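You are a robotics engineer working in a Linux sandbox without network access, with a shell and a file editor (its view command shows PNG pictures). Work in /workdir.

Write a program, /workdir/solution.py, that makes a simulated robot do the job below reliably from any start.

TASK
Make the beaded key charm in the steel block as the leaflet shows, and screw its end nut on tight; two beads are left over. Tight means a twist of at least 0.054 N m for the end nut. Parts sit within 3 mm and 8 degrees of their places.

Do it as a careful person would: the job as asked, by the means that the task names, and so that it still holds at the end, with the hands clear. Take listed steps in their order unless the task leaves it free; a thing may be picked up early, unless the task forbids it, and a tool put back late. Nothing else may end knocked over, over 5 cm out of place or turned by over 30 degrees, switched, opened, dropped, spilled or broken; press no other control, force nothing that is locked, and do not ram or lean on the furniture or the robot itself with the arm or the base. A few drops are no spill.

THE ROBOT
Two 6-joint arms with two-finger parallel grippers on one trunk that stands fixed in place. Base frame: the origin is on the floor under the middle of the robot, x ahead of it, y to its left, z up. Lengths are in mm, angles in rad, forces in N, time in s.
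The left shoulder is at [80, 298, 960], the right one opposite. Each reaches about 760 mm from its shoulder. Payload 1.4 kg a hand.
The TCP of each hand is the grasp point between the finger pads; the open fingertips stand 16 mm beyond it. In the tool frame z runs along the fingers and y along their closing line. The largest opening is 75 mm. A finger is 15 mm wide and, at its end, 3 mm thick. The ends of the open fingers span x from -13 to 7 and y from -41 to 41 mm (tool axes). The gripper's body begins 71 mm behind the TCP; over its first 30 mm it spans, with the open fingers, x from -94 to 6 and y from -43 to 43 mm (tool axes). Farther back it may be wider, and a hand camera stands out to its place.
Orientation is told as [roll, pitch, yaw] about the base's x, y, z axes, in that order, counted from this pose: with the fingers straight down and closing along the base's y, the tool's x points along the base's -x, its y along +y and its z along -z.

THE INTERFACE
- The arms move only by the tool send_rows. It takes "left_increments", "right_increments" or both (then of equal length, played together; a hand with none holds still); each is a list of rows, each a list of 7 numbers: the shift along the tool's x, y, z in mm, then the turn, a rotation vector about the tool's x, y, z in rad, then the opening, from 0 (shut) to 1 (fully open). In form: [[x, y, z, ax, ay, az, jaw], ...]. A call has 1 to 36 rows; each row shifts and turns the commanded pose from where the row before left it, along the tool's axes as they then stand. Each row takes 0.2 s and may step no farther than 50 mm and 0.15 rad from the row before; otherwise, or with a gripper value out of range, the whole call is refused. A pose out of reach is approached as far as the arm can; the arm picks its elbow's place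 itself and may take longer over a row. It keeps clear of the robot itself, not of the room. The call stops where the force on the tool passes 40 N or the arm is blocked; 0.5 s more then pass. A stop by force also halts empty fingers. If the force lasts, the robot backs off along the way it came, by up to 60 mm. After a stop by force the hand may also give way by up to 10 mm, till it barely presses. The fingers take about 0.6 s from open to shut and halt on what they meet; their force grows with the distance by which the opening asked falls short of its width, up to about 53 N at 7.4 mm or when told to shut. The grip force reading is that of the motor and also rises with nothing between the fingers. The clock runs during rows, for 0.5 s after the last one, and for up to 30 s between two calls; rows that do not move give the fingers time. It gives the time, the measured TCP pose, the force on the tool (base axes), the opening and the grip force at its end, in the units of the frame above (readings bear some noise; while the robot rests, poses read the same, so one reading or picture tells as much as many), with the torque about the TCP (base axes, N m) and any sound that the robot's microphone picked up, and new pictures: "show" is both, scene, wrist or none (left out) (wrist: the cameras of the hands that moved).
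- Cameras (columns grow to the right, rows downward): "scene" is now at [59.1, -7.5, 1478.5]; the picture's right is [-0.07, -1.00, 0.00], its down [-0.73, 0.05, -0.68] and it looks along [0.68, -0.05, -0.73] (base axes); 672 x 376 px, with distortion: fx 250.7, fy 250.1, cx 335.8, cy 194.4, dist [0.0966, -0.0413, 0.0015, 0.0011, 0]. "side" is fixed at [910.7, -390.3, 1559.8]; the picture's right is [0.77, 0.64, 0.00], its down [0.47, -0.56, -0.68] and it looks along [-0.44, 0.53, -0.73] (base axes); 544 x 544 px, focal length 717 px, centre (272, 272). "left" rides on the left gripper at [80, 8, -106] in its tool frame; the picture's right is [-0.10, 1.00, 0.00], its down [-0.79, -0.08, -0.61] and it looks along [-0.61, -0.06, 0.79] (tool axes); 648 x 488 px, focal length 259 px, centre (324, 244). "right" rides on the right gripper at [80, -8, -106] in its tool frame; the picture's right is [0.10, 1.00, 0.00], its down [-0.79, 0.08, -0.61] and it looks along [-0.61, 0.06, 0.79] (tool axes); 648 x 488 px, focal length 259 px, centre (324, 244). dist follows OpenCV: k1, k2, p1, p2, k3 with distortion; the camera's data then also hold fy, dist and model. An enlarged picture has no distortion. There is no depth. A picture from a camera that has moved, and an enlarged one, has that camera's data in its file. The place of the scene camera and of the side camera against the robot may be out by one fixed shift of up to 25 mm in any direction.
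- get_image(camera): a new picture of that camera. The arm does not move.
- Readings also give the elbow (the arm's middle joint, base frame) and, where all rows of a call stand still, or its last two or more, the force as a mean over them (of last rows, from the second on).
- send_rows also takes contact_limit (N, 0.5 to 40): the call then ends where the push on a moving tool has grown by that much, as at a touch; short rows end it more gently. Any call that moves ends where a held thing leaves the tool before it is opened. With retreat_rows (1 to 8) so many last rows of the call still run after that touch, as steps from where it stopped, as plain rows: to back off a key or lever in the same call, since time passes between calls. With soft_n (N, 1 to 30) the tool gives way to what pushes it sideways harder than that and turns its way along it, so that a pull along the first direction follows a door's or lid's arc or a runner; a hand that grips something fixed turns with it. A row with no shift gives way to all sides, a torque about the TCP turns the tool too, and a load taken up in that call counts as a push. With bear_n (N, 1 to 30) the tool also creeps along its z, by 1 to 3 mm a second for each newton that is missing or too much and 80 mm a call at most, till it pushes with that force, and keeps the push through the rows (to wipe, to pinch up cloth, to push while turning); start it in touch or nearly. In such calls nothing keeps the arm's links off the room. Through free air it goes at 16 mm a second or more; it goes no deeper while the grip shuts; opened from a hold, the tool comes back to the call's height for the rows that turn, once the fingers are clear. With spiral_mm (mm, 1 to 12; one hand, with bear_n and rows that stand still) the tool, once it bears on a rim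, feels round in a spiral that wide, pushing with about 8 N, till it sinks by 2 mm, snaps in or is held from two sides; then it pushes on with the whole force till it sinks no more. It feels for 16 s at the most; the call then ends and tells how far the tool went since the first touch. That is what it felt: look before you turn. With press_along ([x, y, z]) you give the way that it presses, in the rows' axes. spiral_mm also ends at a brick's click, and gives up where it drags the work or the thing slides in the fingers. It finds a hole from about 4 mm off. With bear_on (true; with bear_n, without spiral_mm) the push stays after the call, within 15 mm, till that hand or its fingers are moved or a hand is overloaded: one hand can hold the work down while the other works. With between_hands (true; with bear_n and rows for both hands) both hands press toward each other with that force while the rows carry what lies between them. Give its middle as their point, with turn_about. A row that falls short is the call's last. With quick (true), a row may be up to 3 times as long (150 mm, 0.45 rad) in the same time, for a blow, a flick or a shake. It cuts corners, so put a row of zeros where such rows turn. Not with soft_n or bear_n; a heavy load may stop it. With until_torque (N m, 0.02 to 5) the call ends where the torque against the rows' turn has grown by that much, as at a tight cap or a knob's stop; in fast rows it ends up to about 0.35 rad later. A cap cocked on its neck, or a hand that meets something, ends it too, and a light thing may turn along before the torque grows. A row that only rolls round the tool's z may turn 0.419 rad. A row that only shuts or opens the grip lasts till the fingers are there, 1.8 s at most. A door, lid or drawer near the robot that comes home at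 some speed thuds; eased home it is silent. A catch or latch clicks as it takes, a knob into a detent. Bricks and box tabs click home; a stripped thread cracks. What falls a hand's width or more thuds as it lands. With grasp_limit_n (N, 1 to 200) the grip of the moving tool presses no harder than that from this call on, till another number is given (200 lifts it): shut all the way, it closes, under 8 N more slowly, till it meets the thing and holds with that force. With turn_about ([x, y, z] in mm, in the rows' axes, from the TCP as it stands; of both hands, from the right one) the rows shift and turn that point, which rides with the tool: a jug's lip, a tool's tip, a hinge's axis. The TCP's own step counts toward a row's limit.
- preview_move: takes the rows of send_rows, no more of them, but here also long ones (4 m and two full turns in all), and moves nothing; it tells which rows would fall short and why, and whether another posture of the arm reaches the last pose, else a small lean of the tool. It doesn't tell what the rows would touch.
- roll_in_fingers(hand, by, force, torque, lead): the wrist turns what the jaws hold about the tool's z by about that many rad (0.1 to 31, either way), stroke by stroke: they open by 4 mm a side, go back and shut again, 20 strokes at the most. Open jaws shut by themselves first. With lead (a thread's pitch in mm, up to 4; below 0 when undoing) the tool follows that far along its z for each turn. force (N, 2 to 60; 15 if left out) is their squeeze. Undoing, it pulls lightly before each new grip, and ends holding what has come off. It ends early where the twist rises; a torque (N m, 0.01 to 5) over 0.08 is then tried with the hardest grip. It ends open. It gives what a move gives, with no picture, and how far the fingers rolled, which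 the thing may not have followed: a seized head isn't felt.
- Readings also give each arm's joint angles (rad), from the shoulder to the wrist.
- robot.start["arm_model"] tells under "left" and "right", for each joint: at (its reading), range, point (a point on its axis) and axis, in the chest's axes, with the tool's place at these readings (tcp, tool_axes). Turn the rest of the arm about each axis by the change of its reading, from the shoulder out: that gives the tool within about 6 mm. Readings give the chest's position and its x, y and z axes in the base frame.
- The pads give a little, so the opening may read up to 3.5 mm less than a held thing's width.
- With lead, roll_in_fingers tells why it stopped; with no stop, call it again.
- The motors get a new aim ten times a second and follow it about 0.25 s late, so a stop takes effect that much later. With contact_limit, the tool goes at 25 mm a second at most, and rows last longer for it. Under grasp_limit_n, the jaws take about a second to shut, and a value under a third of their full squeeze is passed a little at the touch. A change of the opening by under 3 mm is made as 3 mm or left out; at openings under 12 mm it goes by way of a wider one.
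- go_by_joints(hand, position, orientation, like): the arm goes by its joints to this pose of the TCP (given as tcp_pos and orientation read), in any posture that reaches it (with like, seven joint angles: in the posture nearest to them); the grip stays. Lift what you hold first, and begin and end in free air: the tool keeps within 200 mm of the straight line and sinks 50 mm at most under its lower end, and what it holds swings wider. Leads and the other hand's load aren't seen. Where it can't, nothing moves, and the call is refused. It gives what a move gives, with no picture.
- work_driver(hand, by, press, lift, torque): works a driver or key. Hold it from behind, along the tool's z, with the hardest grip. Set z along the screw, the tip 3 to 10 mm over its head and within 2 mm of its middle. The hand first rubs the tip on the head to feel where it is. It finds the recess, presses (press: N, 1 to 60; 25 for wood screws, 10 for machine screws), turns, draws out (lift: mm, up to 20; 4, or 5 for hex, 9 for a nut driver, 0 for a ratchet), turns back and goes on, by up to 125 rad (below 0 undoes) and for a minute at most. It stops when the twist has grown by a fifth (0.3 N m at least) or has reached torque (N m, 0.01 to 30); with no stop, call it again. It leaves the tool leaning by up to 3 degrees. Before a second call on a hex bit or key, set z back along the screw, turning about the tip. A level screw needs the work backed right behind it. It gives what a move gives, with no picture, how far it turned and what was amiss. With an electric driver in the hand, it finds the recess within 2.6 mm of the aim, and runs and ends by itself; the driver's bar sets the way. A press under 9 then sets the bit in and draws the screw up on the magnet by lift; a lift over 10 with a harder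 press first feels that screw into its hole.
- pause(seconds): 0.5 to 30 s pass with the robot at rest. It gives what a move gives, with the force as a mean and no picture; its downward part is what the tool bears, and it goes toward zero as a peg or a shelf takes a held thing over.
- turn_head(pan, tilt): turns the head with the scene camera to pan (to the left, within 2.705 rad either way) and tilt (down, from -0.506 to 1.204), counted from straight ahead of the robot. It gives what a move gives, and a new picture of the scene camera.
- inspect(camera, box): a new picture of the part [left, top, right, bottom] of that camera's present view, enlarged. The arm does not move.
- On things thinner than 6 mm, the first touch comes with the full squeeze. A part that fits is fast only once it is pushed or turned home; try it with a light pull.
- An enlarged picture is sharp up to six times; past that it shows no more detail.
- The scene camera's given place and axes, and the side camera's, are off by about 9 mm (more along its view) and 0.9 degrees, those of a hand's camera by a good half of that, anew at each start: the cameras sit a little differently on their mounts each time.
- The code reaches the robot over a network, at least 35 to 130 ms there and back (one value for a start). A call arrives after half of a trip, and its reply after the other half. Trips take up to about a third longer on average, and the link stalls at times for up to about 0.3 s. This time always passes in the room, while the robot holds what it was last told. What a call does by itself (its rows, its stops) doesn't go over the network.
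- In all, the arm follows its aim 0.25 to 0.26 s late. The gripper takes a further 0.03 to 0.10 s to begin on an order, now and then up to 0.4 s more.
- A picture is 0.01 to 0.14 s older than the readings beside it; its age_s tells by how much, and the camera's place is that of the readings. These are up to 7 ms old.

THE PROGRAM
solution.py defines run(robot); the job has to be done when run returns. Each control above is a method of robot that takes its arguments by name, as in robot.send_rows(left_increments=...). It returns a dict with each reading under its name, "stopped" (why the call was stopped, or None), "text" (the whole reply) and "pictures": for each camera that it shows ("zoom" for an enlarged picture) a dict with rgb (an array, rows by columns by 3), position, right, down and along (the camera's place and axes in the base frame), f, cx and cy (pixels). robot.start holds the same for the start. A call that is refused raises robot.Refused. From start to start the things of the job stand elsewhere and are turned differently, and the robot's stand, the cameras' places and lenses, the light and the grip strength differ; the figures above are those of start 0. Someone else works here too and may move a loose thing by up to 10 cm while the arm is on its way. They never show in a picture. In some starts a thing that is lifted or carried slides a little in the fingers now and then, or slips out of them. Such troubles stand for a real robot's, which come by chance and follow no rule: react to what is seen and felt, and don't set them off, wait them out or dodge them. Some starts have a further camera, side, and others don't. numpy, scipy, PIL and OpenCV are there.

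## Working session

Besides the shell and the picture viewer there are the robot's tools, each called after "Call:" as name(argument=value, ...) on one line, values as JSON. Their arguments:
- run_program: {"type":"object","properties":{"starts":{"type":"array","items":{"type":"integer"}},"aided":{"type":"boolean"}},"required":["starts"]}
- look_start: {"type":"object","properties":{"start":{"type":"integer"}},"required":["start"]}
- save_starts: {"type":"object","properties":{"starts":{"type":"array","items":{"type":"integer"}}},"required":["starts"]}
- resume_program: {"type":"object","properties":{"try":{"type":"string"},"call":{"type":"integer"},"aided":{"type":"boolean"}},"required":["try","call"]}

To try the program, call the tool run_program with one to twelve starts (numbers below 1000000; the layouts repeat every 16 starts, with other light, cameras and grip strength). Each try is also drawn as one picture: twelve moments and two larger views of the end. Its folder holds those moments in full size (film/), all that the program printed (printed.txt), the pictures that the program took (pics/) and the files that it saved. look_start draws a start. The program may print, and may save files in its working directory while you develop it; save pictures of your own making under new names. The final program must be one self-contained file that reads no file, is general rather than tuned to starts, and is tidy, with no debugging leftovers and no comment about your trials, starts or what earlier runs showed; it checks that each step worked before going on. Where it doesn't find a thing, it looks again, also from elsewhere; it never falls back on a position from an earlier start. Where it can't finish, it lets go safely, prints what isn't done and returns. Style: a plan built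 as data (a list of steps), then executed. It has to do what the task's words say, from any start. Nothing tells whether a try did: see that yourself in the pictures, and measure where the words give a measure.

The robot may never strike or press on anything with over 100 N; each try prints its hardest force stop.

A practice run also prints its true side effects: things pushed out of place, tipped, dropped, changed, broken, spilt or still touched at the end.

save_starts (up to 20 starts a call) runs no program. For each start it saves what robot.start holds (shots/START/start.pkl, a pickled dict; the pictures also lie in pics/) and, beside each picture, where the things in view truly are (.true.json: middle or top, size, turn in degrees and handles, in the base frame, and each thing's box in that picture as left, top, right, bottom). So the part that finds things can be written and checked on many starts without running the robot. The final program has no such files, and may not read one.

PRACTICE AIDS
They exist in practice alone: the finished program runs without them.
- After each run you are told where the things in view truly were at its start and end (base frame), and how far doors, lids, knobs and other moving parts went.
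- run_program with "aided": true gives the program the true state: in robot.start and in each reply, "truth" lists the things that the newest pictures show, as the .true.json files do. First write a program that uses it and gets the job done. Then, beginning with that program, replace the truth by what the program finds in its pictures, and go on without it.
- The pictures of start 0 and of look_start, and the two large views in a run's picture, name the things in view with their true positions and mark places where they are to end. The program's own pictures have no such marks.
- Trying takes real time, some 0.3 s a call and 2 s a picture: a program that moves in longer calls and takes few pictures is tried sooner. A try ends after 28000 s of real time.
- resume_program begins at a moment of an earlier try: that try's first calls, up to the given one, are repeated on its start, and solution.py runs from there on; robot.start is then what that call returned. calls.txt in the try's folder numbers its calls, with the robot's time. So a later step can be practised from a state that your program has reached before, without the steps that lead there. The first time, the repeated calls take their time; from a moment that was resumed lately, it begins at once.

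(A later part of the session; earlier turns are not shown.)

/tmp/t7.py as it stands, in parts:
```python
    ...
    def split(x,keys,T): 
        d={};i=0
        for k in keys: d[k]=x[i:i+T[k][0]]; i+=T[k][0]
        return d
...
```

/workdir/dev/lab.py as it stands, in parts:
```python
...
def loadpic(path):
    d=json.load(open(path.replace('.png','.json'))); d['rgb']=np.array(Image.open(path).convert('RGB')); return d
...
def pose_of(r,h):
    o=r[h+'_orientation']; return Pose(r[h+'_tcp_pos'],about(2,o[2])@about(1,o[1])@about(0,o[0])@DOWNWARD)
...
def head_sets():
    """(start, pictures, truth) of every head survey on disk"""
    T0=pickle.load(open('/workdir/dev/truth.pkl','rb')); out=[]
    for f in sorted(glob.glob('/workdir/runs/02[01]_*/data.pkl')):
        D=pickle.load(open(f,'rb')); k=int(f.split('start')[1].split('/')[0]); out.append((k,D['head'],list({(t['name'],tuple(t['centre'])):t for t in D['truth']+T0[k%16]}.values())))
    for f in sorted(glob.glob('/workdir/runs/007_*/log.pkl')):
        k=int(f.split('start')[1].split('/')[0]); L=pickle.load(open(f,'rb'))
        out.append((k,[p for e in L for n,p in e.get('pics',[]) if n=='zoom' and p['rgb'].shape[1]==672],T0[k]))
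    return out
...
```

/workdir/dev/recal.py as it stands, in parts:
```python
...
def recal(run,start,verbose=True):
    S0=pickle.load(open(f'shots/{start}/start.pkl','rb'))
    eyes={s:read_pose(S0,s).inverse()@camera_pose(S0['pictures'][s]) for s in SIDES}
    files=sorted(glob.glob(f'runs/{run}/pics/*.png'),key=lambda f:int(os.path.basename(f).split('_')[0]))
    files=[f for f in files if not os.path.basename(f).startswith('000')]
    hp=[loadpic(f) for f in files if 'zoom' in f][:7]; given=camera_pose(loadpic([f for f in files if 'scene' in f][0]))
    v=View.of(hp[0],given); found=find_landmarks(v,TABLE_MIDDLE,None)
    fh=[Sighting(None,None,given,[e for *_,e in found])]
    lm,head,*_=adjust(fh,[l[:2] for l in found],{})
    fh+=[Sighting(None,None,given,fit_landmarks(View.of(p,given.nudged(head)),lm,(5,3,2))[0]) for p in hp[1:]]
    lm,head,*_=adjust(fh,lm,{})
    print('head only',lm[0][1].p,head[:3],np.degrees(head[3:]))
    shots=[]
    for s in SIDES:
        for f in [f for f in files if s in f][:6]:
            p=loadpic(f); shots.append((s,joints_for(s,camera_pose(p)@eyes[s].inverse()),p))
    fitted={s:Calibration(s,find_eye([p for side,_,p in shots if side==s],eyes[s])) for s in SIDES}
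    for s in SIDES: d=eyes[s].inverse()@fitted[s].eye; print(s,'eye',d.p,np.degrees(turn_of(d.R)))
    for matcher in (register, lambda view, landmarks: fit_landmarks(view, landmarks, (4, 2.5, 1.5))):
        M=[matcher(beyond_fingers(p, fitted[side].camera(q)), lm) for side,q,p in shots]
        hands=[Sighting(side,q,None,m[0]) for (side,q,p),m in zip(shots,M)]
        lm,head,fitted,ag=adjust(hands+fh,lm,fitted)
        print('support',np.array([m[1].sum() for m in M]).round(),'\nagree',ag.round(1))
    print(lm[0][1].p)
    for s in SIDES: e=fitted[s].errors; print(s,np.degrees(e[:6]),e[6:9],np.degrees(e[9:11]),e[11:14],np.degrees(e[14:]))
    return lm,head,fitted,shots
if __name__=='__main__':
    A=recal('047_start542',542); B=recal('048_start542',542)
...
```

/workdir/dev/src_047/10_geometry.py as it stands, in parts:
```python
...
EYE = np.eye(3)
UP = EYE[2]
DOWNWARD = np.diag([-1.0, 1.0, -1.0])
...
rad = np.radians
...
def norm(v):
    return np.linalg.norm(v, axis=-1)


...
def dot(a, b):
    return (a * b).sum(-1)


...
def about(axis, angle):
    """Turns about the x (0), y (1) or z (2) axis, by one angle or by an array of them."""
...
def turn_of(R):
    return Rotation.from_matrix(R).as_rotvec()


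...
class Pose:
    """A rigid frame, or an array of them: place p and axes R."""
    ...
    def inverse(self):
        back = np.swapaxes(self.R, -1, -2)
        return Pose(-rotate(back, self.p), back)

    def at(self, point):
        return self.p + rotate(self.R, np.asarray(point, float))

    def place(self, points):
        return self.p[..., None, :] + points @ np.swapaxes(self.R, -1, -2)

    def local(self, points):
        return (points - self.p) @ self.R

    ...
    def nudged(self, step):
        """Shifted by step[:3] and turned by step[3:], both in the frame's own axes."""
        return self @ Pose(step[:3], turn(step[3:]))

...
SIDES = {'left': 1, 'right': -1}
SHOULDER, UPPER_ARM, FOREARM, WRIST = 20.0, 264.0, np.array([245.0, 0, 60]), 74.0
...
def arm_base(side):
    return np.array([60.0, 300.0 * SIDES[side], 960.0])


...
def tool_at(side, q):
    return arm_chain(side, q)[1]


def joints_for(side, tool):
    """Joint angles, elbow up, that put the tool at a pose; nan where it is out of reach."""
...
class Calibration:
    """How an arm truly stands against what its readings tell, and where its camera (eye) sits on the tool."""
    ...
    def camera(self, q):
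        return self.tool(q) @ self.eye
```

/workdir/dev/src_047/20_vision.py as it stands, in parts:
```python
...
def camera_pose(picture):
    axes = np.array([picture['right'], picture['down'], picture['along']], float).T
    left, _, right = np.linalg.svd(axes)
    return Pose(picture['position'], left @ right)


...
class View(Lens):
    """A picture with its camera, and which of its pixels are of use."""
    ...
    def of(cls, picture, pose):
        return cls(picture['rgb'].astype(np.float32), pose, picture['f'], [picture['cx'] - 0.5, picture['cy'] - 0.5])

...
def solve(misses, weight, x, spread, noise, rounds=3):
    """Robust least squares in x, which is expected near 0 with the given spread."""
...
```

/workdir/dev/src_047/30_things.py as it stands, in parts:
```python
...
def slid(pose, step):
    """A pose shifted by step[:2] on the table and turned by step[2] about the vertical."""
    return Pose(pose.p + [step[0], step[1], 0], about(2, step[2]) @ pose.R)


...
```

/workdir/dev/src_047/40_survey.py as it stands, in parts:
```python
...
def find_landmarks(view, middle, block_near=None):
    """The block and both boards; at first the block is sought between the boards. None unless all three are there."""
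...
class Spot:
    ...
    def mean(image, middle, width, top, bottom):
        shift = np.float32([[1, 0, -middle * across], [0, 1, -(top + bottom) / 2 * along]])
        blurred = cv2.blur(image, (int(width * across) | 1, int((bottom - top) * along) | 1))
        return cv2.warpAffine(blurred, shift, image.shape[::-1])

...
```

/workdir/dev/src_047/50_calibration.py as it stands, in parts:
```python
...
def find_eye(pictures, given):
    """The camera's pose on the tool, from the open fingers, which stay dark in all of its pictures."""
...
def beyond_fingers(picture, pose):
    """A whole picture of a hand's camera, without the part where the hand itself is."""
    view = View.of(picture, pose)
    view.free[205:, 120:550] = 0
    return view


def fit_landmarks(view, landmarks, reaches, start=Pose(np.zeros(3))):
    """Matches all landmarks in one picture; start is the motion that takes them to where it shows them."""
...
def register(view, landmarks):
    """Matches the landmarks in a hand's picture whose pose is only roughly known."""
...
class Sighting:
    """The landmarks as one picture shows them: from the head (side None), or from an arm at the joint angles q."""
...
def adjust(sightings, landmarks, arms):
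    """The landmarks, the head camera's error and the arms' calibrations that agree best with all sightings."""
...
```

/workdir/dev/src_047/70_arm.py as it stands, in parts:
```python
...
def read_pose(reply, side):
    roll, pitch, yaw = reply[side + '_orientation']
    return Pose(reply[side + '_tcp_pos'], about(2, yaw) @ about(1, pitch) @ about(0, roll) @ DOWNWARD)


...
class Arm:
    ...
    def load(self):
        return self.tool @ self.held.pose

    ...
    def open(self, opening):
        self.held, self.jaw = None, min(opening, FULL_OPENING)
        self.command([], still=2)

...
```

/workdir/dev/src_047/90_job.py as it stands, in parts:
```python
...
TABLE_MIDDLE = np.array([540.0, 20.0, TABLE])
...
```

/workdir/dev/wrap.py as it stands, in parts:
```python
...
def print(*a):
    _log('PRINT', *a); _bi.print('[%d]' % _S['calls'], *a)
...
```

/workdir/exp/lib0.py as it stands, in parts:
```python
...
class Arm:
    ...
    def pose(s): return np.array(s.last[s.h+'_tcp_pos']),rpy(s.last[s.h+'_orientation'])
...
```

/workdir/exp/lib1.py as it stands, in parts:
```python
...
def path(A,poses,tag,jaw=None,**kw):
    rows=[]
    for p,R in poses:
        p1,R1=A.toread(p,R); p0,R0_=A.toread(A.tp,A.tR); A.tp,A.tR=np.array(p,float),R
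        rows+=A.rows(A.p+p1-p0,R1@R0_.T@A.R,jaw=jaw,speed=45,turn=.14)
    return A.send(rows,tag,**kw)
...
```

```bash
cd /workdir; ls runs | sed 's/_start.*//' | uniq -c | tr '\n' ' '
```

```text
      1 002       1 003       3 004       3 005       1 006       8 007       1 008       1 009       1 010       1 011       1 012       1 013       1 014       1 015       1 016       1 017       1 018      12 019       1 020       4 021       1 022       1 023       1 024       3 025       4 026       4 027       4 028       8 029       1 030       6 031      12 032       8 033       1 034       1 035       1 036       1 037      12 038      12 039       2 040       4 041      12 042       1 043       1 044       1 045       1 046      12 047       1 048 
```

```bash
cd /workdir && python - <<'EOF'
exec(open('dev/lab.py').read())
for st in sorted(os.listdir('shots'))[:3]+['542']:
    S0=pickle.load(open(f'shots/{st}/start.pkl','rb'))
    for s in SIDES:
        e=read_pose(S0,s).inverse()@camera_pose(S0['pictures'][s]); print(st,s,e.p,np.degrees(turn_of(e.R)),S0['pictures'][s]['f'])
print(S0['arm_model']['left'])
print(len(os.listdir('shots')))
EOF
cat > dev/calset.py <<'EOF'
exec(open('dev/lab.py').read())
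from scipy.optimize import least_squares
S0=pickle.load(open('shots/542/start.pkl','rb'))
EYES={s:read_pose(S0,s).inverse()@camera_pose(S0['pictures'][s]) for s in SIDES}
def load_run(run):
    files=sorted(glob.glob(f'{run}/pics/*.png'),key=lambda f:int(os.path.basename(f).split('_')[0]))
    files=[f for f in files if not os.path.basename(f).startswith('000')]
    hp=[loadpic(f) for f in [f for f in files if 'zoom' in f][:7]]; given=camera_pose(loadpic([f for f in files if 'scene' in f][0]))
    shots=[]
    for s in SIDES:
        for f in [f for f in files if os.path.basename(f).endswith(s+'.png')][:6]:
            p=loadpic(f); shots.append((s,joints_for(s,camera_pose(p)@EYES[s].inverse()),p))
    return hp,given,shots
def one(run):
    hp,given,shots=load_run(run); assert len(shots)==12 and len(hp)==7
    found=find_landmarks(View.of(hp[0],given),TABLE_MIDDLE,None)
    fh=[Sighting(None,None,given,[e for *_,e in found])]
    lm,head,*_=adjust(fh,[l[:2] for l in found],{})
    fh+=[Sighting(None,None,given,fit_landmarks(View.of(p,given.nudged(head)),lm,(5,3,2))[0]) for p in hp[1:]]
    lm,head,*_=adjust(fh,lm,{})
    fitted={s:Calibration(s,find_eye([p for side,_,p in shots if side==s],EYES[s])) for s in SIDES}
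    M=[register(beyond_fingers(p, fitted[side].camera(q)), lm) for side,q,p in shots]
    lm,head,fitted,ag=adjust([Sighting(side,q,None,m[0]) for (side,q,p),m in zip(shots,M)]+fh,lm,fitted)
    cams=[fitted[s].camera(q) for s,q,p in shots]
    M=[register(beyond_fingers(p,c),lm) for (s,q,p),c in zip(shots,cams)]
    def mis(ms,cam,lm): return np.concatenate([m.misses(m.lens.pose@cam.inverse()@pose) for m,(_,pose) in zip(ms,lm)])
    hc=given.nudged(head)
    for it in range(3):
        W=[np.concatenate([m.weight for m in ms]) for ms,_ in M]+[np.concatenate([m.weight for m in s.matches]) for s in fh]
        def unpack(x): return [c.nudged(x[12+6*k:18+6*k]) for k,c in enumerate(cams)],hc.nudged(x[:6]),[lm[0]]+[(sh,slid(po,x[6+3*k:9+3*k])) for k,(sh,po) in enumerate(lm[1:])]
        def misses(x):
            C,h,L=unpack(x); return np.concatenate([mis(ms,c,L) for (ms,_),c in zip(M,C)]+[mis(s.matches,h,L) for s in fh])
        x=np.zeros(84); spread=np.r_[[30]*3,[.1]*3,5,5,.03,5,5,.03,([30]*3+[.1]*3)*12]
        for noise in ((6,2,.7) if it==0 else (.7,.5)): x=solve(misses,np.concatenate(W)/10,x,spread,noise,rounds=1)
        cams,hc,lm=unpack(x)
        if it<2: M=[fit_landmarks(beyond_fingers(p,c),lm,(2.5,1.5)) for (s,q,p),c in zip(shots,cams)]
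    out=[]
    for (s,q,p),c,(ms,sup),w in zip(shots,cams,M,W):
        e=mis(ms,c,lm); J=np.stack([(mis(ms,c.nudged(1e-5*d),lm)-e)/1e-5 for d in np.eye(6)],1); t=w/(1+(e/.5)**2)
        out.append(dict(side=s,q=q,p=c.p,R=c.R,H=J.T@(t[:,None]*J),sup=sup,age=p['age_s'],eye=(fitted[s].eye.p,fitted[s].eye.R),f=p['f']))
    return dict(run=run,shots=out,lm=[(po.p,po.R) for _,po in lm],errors={s:fitted[s].errors for s in SIDES},agree=ag)
if __name__=='__main__':
    part=int(sys.argv[1]); os.makedirs('dev/calset',exist_ok=True)
    runs=[r for r in sorted(glob.glob('runs/0*_start*')) if r[5:8] in ('029','031','032','033','038','039','040','041','042','047','048')]
    for r in runs[part::2]:
        try: pickle.dump(one(r),open('dev/calset/'+os.path.basename(r)+'.pkl','wb')); print(r,flush=True)
        except Exception as e: print(r,'FAIL',repr(e)[:80],flush=True)
EOF
(OMP_NUM_THREADS=1 OPENBLAS_NUM_THREADS=1 python dev/calset.py 0 > /tmp/cs0.log 2>&1 &) ; (OMP_NUM_THREADS=1 OPENBLAS_NUM_THREADS=1 python dev/calset.py 1 > /tmp/cs1.log 2>&1 &); sleep 90; cat /tmp/cs0.log /tmp/cs1.log
```

```text
0 left [  79.39    7.83 -105.51] [-28.51 -31.53  91.65] 258.9
0 right [  79.28   -6.62 -106.45] [-30.55 -27.82  81.12] 258.9
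1 left [  79.72    7.36 -105.59] [-28.44 -31.38  91.58] 258.9
1 right [  78.79   -7.57 -106.18] [-30.48 -27.66  81.03] 258.9
10 left [  79.69    8.03 -105.38] [-28.49 -31.46  91.71] 258.9
10 right [  79.83   -8.67 -106.52] [-30.53 -27.82  81.04] 258.9
542 left [  79.85    7.72 -105.62] [-28.42 -31.51  91.78] 258.9
542 right [  79.65   -8.53 -106.29] [-30.4  -27.82  81.17] 258.9
{'at': [0.1878, 0.31957, 0.0, 1.51931, 1.28927, 1.55963, 0.1878], 'range': [[-2.58309, 3.01942], [-1.53589, 2.05949], [0.0, 0.0], [0.03491, 3.05433], [-1.53589, 1.53589], [0.03491, 3.10669], [-2.05949, 2.05949]], 'point': [[60.0, 300.0, -40.9], [79.6, 296.2, 0.0], [79.6, 296.2, 0.0], [161.1, 280.8, 250.6], [408.8, 233.7, 243.6], [448.6, 226.1, 170.1], [410.2, 233.0, 134.3]], 'axis': [[0.0, 0.0, -1.0], [0.1867, 0.9824, 0.0], [0.0, 0.0, 0.0], [0.1867, 0.9824, 0.0], [0.1867, 0.9824, 0.0], [0.9823, -0.1867, 0.0135], [-0.0112, 0.0134, 0.9998]], 'slides': [False, False, False, False, False, False, False], 'tcp': [367.7, 231.3, 2.8], 'tool_axes': [[-0.9999, 0.0001, -0.0112], [0.0003, 0.9999, -0.0134], [0.0112, -0.0134, -0.9998]]}
17
runs/029_start49
runs/029_start55
runs/029_start58
runs/029_start61
runs/031_start49
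runs/031_start58
runs/031_start62
runs/029_start52
runs/029_start56
runs/029_start59
runs/029_start62
runs/031_start52
runs/031_start61
runs/031_start75
```

```bash
cd /workdir && python - <<'EOF'
exec(open('dev/lab.py').read())
for f in sorted(glob.glob('runs/02[01]_*/data.pkl'))[:2]:
    D=pickle.load(open(f,'rb'))
    for h,r,p in D['cal']:
        t=pose_of(r,h); e=t.inverse()@camera_pose(p); q=joints_for(h,t); ja=np.array(r[h+'_joint angles'])
        print(h,e.p,np.degrees(turn_of(e.R)),(q-[-ja[0],ja[1],ja[3]-np.pi/2,ja[4]-np.pi/2,ja[5]-np.pi/2,ja[6]])*1000)
EOF
```

```text
left [  79.83    8.06 -105.  ] [-28.44 -31.4   91.84] [-0.16 -0.96 -0.49  1.27  0.29  0.  ]
left [  79.29    7.58 -105.54] [-28.57 -31.31  91.81] [-0.41 -0.05  1.93 -1.98 -1.17  0.31]
left [  79.53    7.8  -105.35] [-28.45 -31.36  91.82] [-0.04  0.06 -2.94  1.4   0.08 -0.71]
left [  79.83    7.98 -105.27] [-28.38 -31.4   91.84] [-0.09  0.16 -2.46  2.27  0.48  1.13]
left [  80.14    7.65 -105.3 ] [-28.48 -31.36  91.86] [ 0.02 -0.47  2.08  0.19  0.88 -0.56]
left [  80.      7.96 -105.69] [-28.31 -31.37  91.75] [ 0.62  0.81  0.25 -0.07 -0.57 -0.56]
right [  79.61   -6.61 -106.07] [-30.64 -27.72  81.18] [-69.64   1.49  -0.56   0.45 847.42 750.1 ]
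right [  79.77   -7.03 -106.46] [-30.64 -27.64  81.16] [475.25   0.7   -0.91  -1.35  62.51 219.31]
right [  80.53   -7.17 -106.72] [-30.48 -27.68  81.19] [  637.92     0.16     0.91    -1.51  -432.66 -1992.07]
right [  79.94   -7.16 -106.9 ] [-30.55 -27.7   81.18] [ 1930.69    -0.82     0.1      0.62 -1591.04 -2921.24]
right [  80.4    -7.02 -106.98] [-30.51 -27.73  81.14] [ 1504.44     0.24     1.66    -2.05  -924.19 -2592.41]
right [  79.35   -6.82 -106.13] [-30.55 -27.73  81.21] [ 862.18    0.1     0.31   -1.04  415.56 -121.67]
left [  79.64    7.75 -105.84] [-28.37 -31.22  91.84] [ 0.94 -0.06 -2.26 -0.36 -0.46 -2.01]
left [  79.89    8.04 -105.69] [-28.37 -31.39  91.85] [-0.44  0.77 -1.49  1.51 -0.14  0.48]
left [  79.78    7.62 -105.68] [-28.39 -31.37  91.95] [ 1.69 -0.52  1.02  0.76 -0.57  0.11]
left [  79.76    7.34 -105.71] [-28.5  -31.45  91.91] [-0.68 -0.95  1.92  0.32 -0.35  0.12]
left [  79.67    7.68 -105.69] [-28.58 -31.32  91.85] [ 0.82  1.5  -1.79 -0.01 -0.58 -0.59]
left [  79.27    7.44 -105.57] [-28.4  -31.26  91.86] [-0.9  -0.94  0.34 -0.11 -0.77 -1.86]
right [  79.7    -6.92 -106.17] [-30.5  -27.79  81.25] [1078.39   -0.44    0.99   -0.01  408.37 -201.76]
right [  80.23   -7.23 -106.47] [-30.46 -27.64  81.24] [ 1689.18     0.51     0.09    -0.75  -563.01 -1953.42]
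right [  80.23   -7.57 -106.87] [-30.5  -27.7   81.17] [ 2058.63    -1.      -0.32     0.22 -1447.31 -2865.91]
right [  80.42   -7.35 -106.37] [-30.44 -27.72  81.19] [  958.46    -0.43     1.86    -1.66  -153.8  -2110.94]
right [  80.07   -7.33 -106.37] [-30.48 -27.6   81.19] [  646.22    -0.68     0.9     -0.27   349.24 -1916.42]
right [  80.1    -7.42 -106.81] [-30.52 -27.64  81.18] [ 1758.88     0.65    -1.96     0.7   -862.45 -2712.54]
```

```bash
cd /workdir && sleep 420; wc -l /tmp/cs0.log /tmp/cs1.log; grep FAIL /tmp/cs?.log; pgrep -f calset.py | wc -l
```

```text
  45 /tmp/cs0.log
  44 /tmp/cs1.log
  89 total
/tmp/cs1.log:runs/033_start75 FAIL Trouble('the fingers are not made out in the pictures')
0
```

```bash
cd /workdir && cat > dev/ard.py <<'EOF'
exec(open('dev/lab.py').read())
DS=[pickle.load(open(f,'rb')) for f in sorted(glob.glob('dev/calset/*.pkl'))]
def frames(side,q):
    """joint origins and axes"""
    R=about(2,q[0]); o=[arm_base(side)]; a=[UP]; Rs=[R]
    p=o[0]+SHOULDER*R[:,0]
    for j,link in ((1,UPPER_ARM*UP),(2,FOREARM),(3,-WRIST*UP)):
        o.append(p); a.append(R[:,1]); R=R@about(1,q[j]); Rs.append(R); p=p+R@link
    o.append(p); a.append(R[:,0]); R=R@about(0,q[4]); Rs.append(R)
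    o.append(p); a.append(R[:,2]); R=R@about(2,q[5]); Rs.append(R)
    return np.array(o),np.array(a),Rs
def torques(side,q):
    o,a,Rs=frames(side,q); t=tool_at(side,q)
    masses=[(1,1.5,(o[1]+o[2])/2),(2,1.0,(o[2]+o[3])/2),(3,.4,(o[3]+o[4])/2),(4,.35,o[4]),(5,.7,t.at([-35,0,-105]))]
    M=np.array([sum(np.cross(c-o[j],-9.81e-3*m*UP) for l,m,c in masses if l>=j) for j in range(6)])
    return dot(M,a),M
def columns(side,q,cam,prev):
    o,a,Rs=frames(side,q); C={}
    def rot(axis,pt): return np.r_[np.cross(axis,cam.p-pt)@cam.R,axis@cam.R]*rad(1)
    def tr(d): return np.r_[d@cam.R,0,0,0]
    tau,M=torques(side,q); t=tool_at(side,q)
    for j in range(6):
        J=rot(a[j],o[j]); C['off%d'%j]=J; C['gain%d'%j]=J*q[j]; C['dir%d'%j]=J*np.sign(q[j]-prev[j])
        C['sin2_%d'%j]=J*np.sin(2*q[j]); C['cos2_%d'%j]=J*np.cos(2*q[j]); C['cos1_%d'%j]=J*np.cos(q[j]); C['sin1_%d'%j]=J*np.sin(q[j])
        if j: C['sag%d'%j]=J*tau[j]; C['play%d'%j]=J*np.tanh(tau[j]/.03)
        Mp=M[j]-a[j]*tau[j]; C['bend%d'%j]=rot(Mp,o[j])
        for k in range(3):
            if abs(dot(Rs[j][:,k],a[j]))<.5 and j<5: C['tilt%d%s'%(j,'xyz'[k])]=rot(Rs[j][:,k],o[j+1]);
            if j<5: C['len%d%s'%(j,'xyz'[k])]=tr(Rs[j][:,k])
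    for k in range(3):
        C['base'+'xyz'[k]]=tr(EYE[k]); C['slip'+'xyz'[k]]=tr(t.R[:,k]); C['twist'+'xyz'[k]]=rot(t.R[:,k],t.p); C['btilt'+'xyz'[k]]=rot(EYE[k],arm_base(side))
    return C
def build():
    out=[]
    for D in DS:
        for side in SIDES:
            S=[s for s in D['shots'] if s['side']==side]; eye=Pose(*S[0]['eye']); cal=Calibration(side,eye,D['errors'][side])
            prev=joints_for(side,Pose([235,350*SIDES[side],1000],DOWNWARD)); J=[];r=[];Cv=[]
            e=D['errors'][side]
            for s in S:
                cam=cal.camera(s['q']); d=cam.inverse()@Pose(s['p'],s['R']); C=columns(side,s['q']+cal.offsets,cal.base.inverse()@cam,prev+cal.offsets); prev=s['q']
                names=list(C); j=np.array(list(C.values())).T
                x0=dict(zip(['off%d'%k for k in range(6)]+['basex','basey','basez','btiltx','btilty','slipx','slipy','slipz','twistx','twisty','twistz'],np.r_[np.degrees(e[:6]),e[6:9],np.degrees(e[9:11]),e[11:14],np.degrees(e[14:])]))
                J.append(j); r.append(np.r_[d.p,turn_of(d.R)]+sum(C[k]*v for k,v in x0.items())); Cv.append(np.linalg.inv(s['H']/10+np.diag([1e-3]*3+[100]*3)))
            out.append(dict(run=D['run'][5:],side=side,J=np.array(J),r=np.array(r),C=np.array(Cv),sup=np.array([s['sup'].sum() for s in S]),q=np.array([s['q'] for s in S]),age=[s['age'] for s in S]))
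    return names,out
BASE=dict(zip(['off%d'%k for k in range(6)]+['basex','basey','basez','btiltx','btilty','slipx','slipy','slipz','twistx','twisty','twistz'],[1,1,1,3,3,3,10,10,10,.6,.6,2.5,2.5,2.5,.5,.5,.5]))
from scipy.linalg import block_diag
FLOOR=np.diag([.15**2]*3+[rad(.02)**2]*3)
def loo(A,names,prior,mean={}):
    """leave-one-picture-out error, as the shift (mm) of a point 250 mm before the camera"""
    idx=[names.index(k) for k in prior]; S=np.array(list(prior.values()))**2; mu=np.array([mean.get(k,0) for k in prior])
    J=A['J'][:,:,idx].reshape(36,-1); K=(J*S)@J.T+block_diag(*(A['C']*.3+FLOOR)); r=A['r'].ravel()-J@mu
    Ki=np.linalg.inv(K); al=Ki@r; out=[]
    for k in range(6):
        b=slice(6*k,6*k+6); e=np.linalg.solve(Ki[b,b],al[b]); out.append(np.r_[e[:3]+np.cross(e[3:],[0,-80,220]),np.degrees(e[3:])])
    return np.array(out),-.5*r@al-.5*np.linalg.slogdet(K)[1]
def em(AA,names,prior,iters=150,means=True):
    keys=list(prior); idx=[names.index(k) for k in keys]; S=np.array([prior[k] for k in keys],float)**2; mu=np.zeros(len(keys))
    pre=[]
    for A in AA:
        J=A['J'][:,:,idx].reshape(36,-1); N=np.linalg.inv(block_diag(*(A['C']*.3+FLOOR))); pre.append((J.T@N@J,J.T@N@A['r'].ravel()))
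    H=np.array([p[0] for p in pre]); g=np.array([p[1] for p in pre])
    for it in range(iters):
        P=np.linalg.inv(H+np.diag(1/S))
        if means:
            Q=H-H@P@H; gg=g-np.einsum('aij,aj->ai',H@P,g); mu=np.linalg.solve(Q.sum(0)+np.diag([.02/prior[k]**2 for k in keys]),gg.sum(0))
        m=np.einsum('aij,aj->ai',P,g-H@mu); gam=1-np.einsum('aii->ai',P)/S
        S=np.maximum((m**2).sum(0)/np.maximum(gam.sum(0),1e-9),1e-8)
    return dict(zip(keys,np.sqrt(S))),dict(zip(keys,mu)),m+mu
def report(AA,names,prior,mean={},label=''):
    L=[loo(A,names,prior,mean) for A in AA]; e=np.array([norm(l[0][:,:3]) for l in L]); a=np.array([norm(l[0][:,3:]) for l in L])
    print('%-14s loglik/arm %.1f  loo mm median %.2f p90 %.2f max %.1f | deg median %.2f p90 %.2f'%(label,np.mean([l[1] for l in L]),np.median(e),np.percentile(e,90),e.max(),np.median(a),np.percentile(a,90))); return e
if __name__=='__main__':
    names,AA=build(); pickle.dump((names,AA),open('/tmp/AA.pkl','wb'))
    print(len(AA)); e=report(AA,names,BASE,label='now')
    for k in np.argsort(-e.mean(1))[:12]: print(AA[k]['run'],AA[k]['side'],e[k],AA[k]['sup'].round())
EOF
python dev/ard.py
```

```text
176
now            loglik/arm -388.2  loo mm median 2.09 p90 5.46 max 68.3 | deg median 0.36 p90 0.96
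038_start212 right [41.87 26.9  43.09 29.23 42.93 68.29] [ 845.  897.   83.  764. 1169.  728.]
031_start75 right [22.59  6.02 56.5  51.42 37.26 52.48] [830. 970. 159. 737. 742. 621.]
042_start427 right [27.17 48.89 10.8  58.93 40.48 31.67] [ 743.  987. 1020.  198.  934.  676.]
038_start214 right [35.99 35.64 37.4  34.81 20.85 45.63] [771.  64. 924. 221. 708. 698.]
033_start62 right [27.55 14.96 20.36 22.56 37.79 39.6 ] [ 810.  954.  731.  722.  228. 1058.]
039_start318 right [20.83  4.07 11.6  53.47 28.63 26.28] [844. 906. 868. 803. 189. 636.]
047_start543 right [17.25 24.3   5.14 26.88 21.45 35.31] [ 924.  771. 1045.  778.  152.  919.]
032_start84 right [26.69  7.7  24.54  5.68 50.31 10.34] [849. 828. 734. 744.  46. 751.]
042_start425 left [17.26  8.62 16.91 11.4  28.74 38.04] [ 825. 1255. 1045.  938.  887.  156.]
032_start88 left [12.99  4.63 10.9  19.66 44.21 19.51] [1044.  819.  778.  626.  225.  649.]
038_start207 right [ 5.82  4.74  9.94 11.23  9.3  60.55] [ 881.  779.  905. 1008.  735.  152.]
047_start537 left [12.92 11.85  9.55  6.25 16.47 38.62] [ 808. 1189.  975.  869.  861.  276.]
```

```bash
cd /workdir && cat > dev/ard2.py <<'EOF'
__name__='x'; exec(open('dev/ard.py').read())
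names,AA=pickle.load(open('/tmp/AA.pkl','rb'))
print('bad pictures',sum((A['sup']<420).sum() for A in AA),'of',6*len(AA))
seen=set(); BB=[]
for A in AA:
    key=(A['run'][4:],A['side'])
    if A['sup'].min()>420 and key not in seen: BB.append(A); seen.add(key)
AA=BB; print(len(AA)); e=report(AA,names,BASE,label='now')
for k in np.argsort(-e.mean(1))[:6]: print(AA[k]['run'],AA[k]['side'],e[k],AA[k]['sup'].round())
AA=[A for A,x in zip(AA,e) if x.max()<25]; print(len(AA)); pickle.dump((names,AA),open('/tmp/BB.pkl','wb'))
def show(S,mu,thr=0): print('   ',' '.join('%s %.2f±%.2f'%(k,mu[k],S[k]) for k in S if S[k]>thr or abs(mu[k])>thr))
S,mu,_=em(AA,names,BASE); report(AA,names,S,mu,'base em'); show(S,mu)
for fam in ('gain','dir','sag','play','bend','tilt','len','sin2','cos2','cos1','sin1'):
    P={**BASE,**{k:(2 if fam=='len' else .3) for k in names if k.startswith(fam)}}
    S,mu,_=em(AA,names,P,60); report(AA,names,S,mu,fam); show({k:v for k,v in S.items() if k.startswith(fam)},mu)
EOF
python dev/ard2.py
```

```text
bad pictures 14 of 1056
135
now            loglik/arm 14.0  loo mm median 1.96 p90 3.69 max 39.6 | deg median 0.33 p90 0.64
047_start542 left [12.22  3.98 16.06  7.05 13.37 18.18] [1023.  600. 1001. 1094.  851.  707.]
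039_start322 right [ 4.47 11.9   1.13  2.9   6.61 39.64] [ 944.  981. 1047.  690.  768.  426.]
029_start62 left [5.14 4.11 3.15 5.5  2.04 7.99] [1058.  989. 1104.  817.  745. 1333.]
029_start58 right [2.02 3.46 3.24 2.71 8.1  5.23] [1054. 1128.  896. 1208.  812.  659.]
047_start536 right [1.05 3.92 1.8  3.   6.21 7.03] [925. 969. 762. 782. 793. 634.]
029_start52 left [3.6  3.59 1.51 2.77 6.06 4.07] [ 944. 1000.  673.  739. 1132.  720.]
134
base em        loglik/arm 22.2  loo mm median 1.83 p90 3.35 max 17.8 | deg median 0.32 p90 0.60
    off0 -0.09±0.42 off1 0.64±0.36 off2 0.24±0.89 off3 0.27±3.12 off4 0.61±1.23 off5 -0.60±2.19 basex -0.12±8.89 basey -0.07±3.44 basez -0.47±6.05 btiltx -0.08±0.30 btilty -0.80±0.33 slipx -1.23±1.19 slipy -0.83±1.08 slipz -0.61±1.54 twistx 0.01±0.28 twisty 0.10±0.38 twistz 0.04±0.15
gain           loglik/arm 41.7  loo mm median 1.79 p90 3.46 max 17.4 | deg median 0.31 p90 0.63
    gain0 0.02±0.22 gain1 0.50±0.16 gain2 0.12±0.15 gain3 -0.33±0.35 gain4 -0.27±0.33 gain5 -0.01±0.14
dir            loglik/arm 55.5  loo mm median 1.51 p90 2.83 max 18.3 | deg median 0.30 p90 0.55
    dir0 -0.10±0.04 dir1 0.04±0.05 dir2 0.03±0.08 dir3 -0.01±0.10 dir4 -0.07±0.06 dir5 -0.03±0.04
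sag            loglik/arm 41.7  loo mm median 1.83 p90 3.52 max 17.9 | deg median 0.29 p90 0.59
    sag1 0.03±0.02 sag2 0.07±0.38 sag3 0.32±0.36 sag4 1.18±0.72 sag5 1.44±4.66
play           loglik/arm 37.1  loo mm median 1.82 p90 3.27 max 26.4 | deg median 0.32 p90 0.61
    play1 0.01±0.12 play2 0.04±0.21 play3 0.17±0.22 play4 0.08±0.12 play5 0.02±0.21
bend           loglik/arm 43.4  loo mm median 1.93 p90 3.89 max 19.9 | deg median 0.30 p90 0.61
    bend0 0.04±0.02 bend1 -1.17±2.02 bend2 -1.54±5.96 bend3 1.42±6.92 bend4 -0.72±1.05 bend5 2.21±1.40
tilt           loglik/arm 42.1  loo mm median 1.99 p90 3.62 max 20.3 | deg median 0.35 p90 0.66
    tilt0x 0.07±0.46 tilt0y 0.05±0.08 tilt1x 0.02±0.21 tilt1z -0.01±0.35 tilt2x -0.03±0.23 tilt2z -0.06±0.30 tilt3x 0.01±0.13 tilt3z -0.01±0.40 tilt4y -0.04±0.19 tilt4z -0.01±0.22
len            loglik/arm 39.6  loo mm median 2.14 p90 4.13 max 15.4 | deg median 0.31 p90 0.64
    len0x -1.75±2.75 len0y 0.05±0.72 len0z -0.06±1.33 len1x 0.61±3.16 len1y 0.05±0.72 len1z 0.97±1.82 len2x 0.60±2.44 len2y 0.05±0.72 len2z 0.26±3.35 len3x -0.88±2.78 len3y 0.05±0.72 len3z -0.11±4.26 len4x -0.88±2.78 len4y -0.08±1.78 len4z 0.50±2.10
sin2           loglik/arm 46.2  loo mm median 1.97 p90 3.73 max 15.3 | deg median 0.34 p90 0.63
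    sin2_0 0.04±0.25 sin2_1 0.06±0.13 sin2_2 -0.02±0.10 sin2_3 0.09±0.37 sin2_4 -0.07±0.25 sin2_5 -0.08±0.13
cos2           loglik/arm 43.3  loo mm median 1.93 p90 3.73 max 11.3 | deg median 0.35 p90 0.66
    cos2_0 -0.00±0.14 cos2_1 -0.23±0.15 cos2_2 0.10±0.13 cos2_3 -0.11±0.11 cos2_4 0.04±0.28 cos2_5 0.01±0.11
cos1           loglik/arm 43.3  loo mm median 1.94 p90 3.69 max 11.3 | deg median 0.35 p90 0.68
    cos1_0 0.01±0.39 cos1_1 -0.72±0.48 cos1_2 0.38±0.42 cos1_3 -0.24±0.26 cos1_4 0.11±0.89 cos1_5 -0.01±0.25
sin1           loglik/arm 40.6  loo mm median 1.75 p90 3.36 max 18.3 | deg median 0.31 p90 0.59
    sin1_0 0.03±0.27 sin1_1 0.64±0.11 sin1_2 0.18±0.15 sin1_3 -0.48±0.48 sin1_4 -0.24±0.35 sin1_5 -0.02±0.14
```

```bash
cd /workdir && cat > dev/ard3.py <<'EOF'
__name__='x'; exec(open('dev/ard.py').read())
names,AA=pickle.load(open('/tmp/AA.pkl','rb'))
for A in [A for A in AA if '542' in A['run'] and A['side']=='left']:
    print(A['run']); res=[]
    for n in names:
        if n not in BASE: res.append((loo(A,names,{**BASE,n:(8 if n.startswith('len') else 1.)})[1],n))
    print(loo(A,names,BASE)[1],[(n,round(v)) for v,n in sorted(res)[::-1][:8]])
    for fam in ('gain','dir','sag','play','bend','tilt','len','sin2','cos2','cos1','sin1'):
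        print('  ',fam,'%.0f'%loo(A,names,{**BASE,**{k:(8 if fam=='len' else 1.) for k in names if k.startswith(fam)}})[1],end='')
    print()
names,AA=pickle.load(open('/tmp/BB.pkl','rb'))
def show(S,mu,thr=0): print('   ',' '.join('%s %.2f±%.2f'%(k,mu[k],S[k]) for k in S if S[k]>thr or abs(mu[k])>thr))
AA=[A for A in AA if '542' not in A['run']]
for fams in (('dir',),('dir','sag'),('dir','sin2'),('dir','gain'),('dir','tilt'),('dir','len'),('dir','bend'),('dir','play'),('dir','sag','sin2','gain','tilt','len','bend','play','cos2','cos1')):
    P={**BASE,**{k:(2 if k.startswith('len') else .3) for k in names if k.startswith(fams)}}
    S,mu,m=em(AA,names,P,60); report(AA,names,S,mu,'+'.join(fams))
show(S,mu,.03)
EOF
python dev/ard3.py
```

```text
047_start542
-1241.1849184494863 [('cos2_2', -385), ('cos1_2', -389), ('sag3', -473), ('cos1_3', -571), ('sag2', -577), ('cos1_5', -586), ('cos2_3', -598), ('bend1', -633)]
   gain -341   dir -606   sag -421   play -755   bend -512   tilt -898   len -210   sin2 -194   cos2 -279   cos1 -146   sin1 -599
048_start542
-423.7782184821194 [('cos2_1', -48), ('cos1_1', -61), ('cos2_2', -98), ('cos1_2', -98), ('bend1', -276), ('bend3', -284), ('sin2_5', -295), ('bend2', -297)]
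   gain -237   dir -278   sag -226   play -307   bend -200   tilt -294   len -64   sin2 -158   cos2 -25   cos1 -28   sin1 -326
dir            loglik/arm 62.2  loo mm median 1.43 p90 2.67 max 8.4 | deg median 0.29 p90 0.54
dir+sag        loglik/arm 70.0  loo mm median 1.22 p90 2.40 max 8.5 | deg median 0.23 p90 0.47
dir+sin2       loglik/arm 68.6  loo mm median 1.38 p90 2.75 max 9.0 | deg median 0.26 p90 0.50
dir+gain       loglik/arm 70.6  loo mm median 1.17 p90 2.35 max 8.8 | deg median 0.23 p90 0.48
dir+tilt       loglik/arm 67.4  loo mm median 1.36 p90 2.60 max 8.3 | deg median 0.27 p90 0.53
dir+len        loglik/arm 66.0  loo mm median 1.29 p90 2.45 max 8.8 | deg median 0.28 p90 0.54
dir+bend       loglik/arm 69.4  loo mm median 1.24 p90 2.47 max 8.8 | deg median 0.23 p90 0.46
dir+play       loglik/arm 67.5  loo mm median 1.32 p90 2.44 max 9.0 | deg median 0.26 p90 0.51
dir+sag+sin2+gain+tilt+len+bend+play+cos2+cos1 loglik/arm 77.5  loo mm median 0.96 p90 1.95 max 9.0 | deg median 0.20 p90 0.44
    off0 -0.19±0.42 off1 -0.39±0.03 off2 1.18±0.03 off3 3.17±2.76 off4 0.28±1.20 off5 -0.57±2.20 basex -0.61±8.65 basey -0.33±3.02 basez -4.04±1.92 btiltx -0.02±0.20 btilty -1.01±0.14 slipx -0.72±0.45 slipy -0.67±0.62 slipz 1.47±0.55 twistx 0.01±0.25 twisty 0.06±0.37 twistz 0.04±0.30 gain0 0.13±0.00 dir0 -0.11±0.02 sin2_0 -0.02±0.06 cos2_0 -0.07±0.00 cos1_0 0.20±0.15 bend0 -0.24±0.00 tilt0x -0.03±0.03 len0x 1.58±0.00 tilt0y -0.03±0.01 len0y -0.11±0.08 len0z -0.16±0.38 gain1 -1.12±0.00 dir1 -0.03±0.01 sin2_1 -0.12±0.00 cos2_1 -0.04±0.00 cos1_1 0.06±0.00 sag1 0.48±0.00 play1 -0.05±0.01 bend1 -0.67±0.07 tilt1x 0.02±0.07 len1x -1.36±0.54 len1y -0.11±0.08 tilt1z 0.02±0.08 len1z 0.81±0.30 gain2 0.05±0.00 sin2_2 0.04±0.00 cos2_2 0.07±0.02 cos1_2 -0.31±0.00 sag2 -0.31±0.03 play2 0.11±0.01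 bend2 -0.15±0.01 tilt2x 0.04±0.06 len2x 0.25±0.46 len2y -0.11±0.08 tilt2z -0.01±0.04 len2z -0.71±0.00 gain3 1.35±0.00 sin2_3 -0.57±0.14 cos2_3 0.23±0.00 cos1_3 -2.62±0.00 sag3 -0.14±0.00 play3 0.07±0.04 bend3 -0.71±0.01 tilt3x 0.00±0.12 len3x -0.55±0.20 len3y -0.11±0.08 tilt3z -0.06±0.08 len3z 2.35±0.25 gain4 0.62±0.00 dir4 -0.04±0.02 sin2_4 -0.18±0.00 cos2_4 -0.17±0.05 cos1_4 0.43±0.25 sag4 2.43±0.00 play4 0.02±0.05 bend4 0.44±0.00 len4x -0.55±0.20 tilt4y 0.08±0.04 len4y -0.04±0.00 tilt4z -0.01±0.22 len4z -0.94±0.44 dir5 -0.03±0.00 sag5 1.54±0.02 play5 -0.05±0.02 bend5 1.34±0.00
```

```bash
cd /workdir && cat > dev/lens.py <<'EOF'
__name__='x'; exec(open('dev/calset.py').read())
def lens(run):
    D=pickle.load(open('dev/calset/'+run+'.pkl','rb')); hp,given,shots=load_run('runs/'+run)
    shapes=[l[0] for l in find_landmarks(View.of(hp[0],given),TABLE_MIDDLE,None)]
    lm=[(s,Pose(*p)) for s,p in zip(shapes,D['lm'])]
    for side in SIDES:
        S=[(Pose(d['p'],d['R']),p) for d,(s,q,p) in zip(D['shots'],shots) if s==side and d['sup'].sum()>420]
        M=[fit_landmarks(beyond_fingers(p,c),lm,(2.5,1.5))[0] for c,p in S]
        def misses(x,on=1):
            out=[]
            for k,((c,p),ms) in enumerate(zip(S,M)):
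                cam=c.nudged(x[5+6*k:11+6*k])
                for m,(_,pose) in zip(ms,lm):
                    l=cam.local(pose.place(m.points)); f=l[:,:2]/np.maximum(l[:,2:],1); f=f*(1+x[3]*dot(f,f)[:,None])
                    out.append(dot(m.lens.centre+x[1:3]+m.lens.f*(1+x[0]+[0,x[4]])*f-m.targets,m.normals))
            return np.concatenate(out)
        W=np.concatenate([m.weight for ms in M for m in ms]); res=[]
        for sp in ([1e-6]*5,[.05,10,10,.05,.02]):
            x=np.zeros(5+6*len(S)); x=solve(misses,W/10,x,np.r_[sp,([30]*3+[.1]*3)*len(S)],.5,rounds=3); e=misses(x)
            res.append('%.3f'%np.average(np.minimum(abs(e),1),weights=W))
        print(run,side,*res,'f %+.1f%% c %+.1f %+.1f k1 %+.3f asp %+.1f%%'%(x[0]*100,x[1],x[2],x[3],x[4]*100))
for r in sys.argv[1:]: lens(r)
EOF
python dev/lens.py 047_start542 048_start542 047_start536 047_start537 047_start538 042_start425 042_start427 042_start434 029_start62
```

```text
047_start542 left 0.251 0.229 f -0.3% c -0.5 -0.5 k1 +0.002 asp -1.5%
047_start542 right 0.190 0.189 f -0.1% c -0.1 -0.3 k1 +0.002 asp -1.4%
048_start542 left 0.266 0.243 f -0.4% c -0.2 +1.7 k1 -0.001 asp -1.7%
048_start542 right 0.201 0.198 f -0.1% c +0.0 -0.2 k1 +0.002 asp -1.5%
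047_start536 left 0.226 0.214 f +0.0% c -0.1 -1.6 k1 -0.001 asp -0.2%
047_start536 right 0.251 0.241 f -1.0% c -0.4 -2.4 k1 -0.001 asp -0.1%
047_start537 left 0.277 0.249 f -0.5% c +0.6 +1.4 k1 +0.000 asp -1.9%
047_start537 right 0.273 0.245 f -1.1% c +0.5 +1.8 k1 -0.000 asp -1.9%
047_start538 left 0.238 0.223 f -0.2% c +0.2 +1.8 k1 +0.000 asp -1.6%
047_start538 right 0.250 0.240 f -0.3% c +0.1 +3.4 k1 -0.002 asp -1.5%
042_start425 left 0.228 0.201 f -0.1% c -0.0 +3.2 k1 +0.001 asp -2.0%
042_start425 right 0.250 0.236 f -0.3% c +0.4 +1.1 k1 -0.000 asp -1.5%
042_start427 left 0.221 0.218 f -0.1% c +0.2 -0.1 k1 -0.000 asp -0.7%
042_start427 right 0.256 0.215 f -0.1% c +0.2 +4.1 k1 -0.001 asp -2.8%
042_start434 left 0.188 0.180 f +0.2% c -0.5 +2.4 k1 -0.000 asp -1.1%
042_start434 right 0.232 0.225 f -0.7% c -0.2 -1.0 k1 -0.003 asp -0.3%
029_start62 left 0.201 0.196 f +0.0% c -0.0 +0.6 k1 +0.002 asp -0.9%
029_start62 right 0.301 0.290 f -0.8% c -0.9 -3.7 k1 -0.001 asp -0.1%
```

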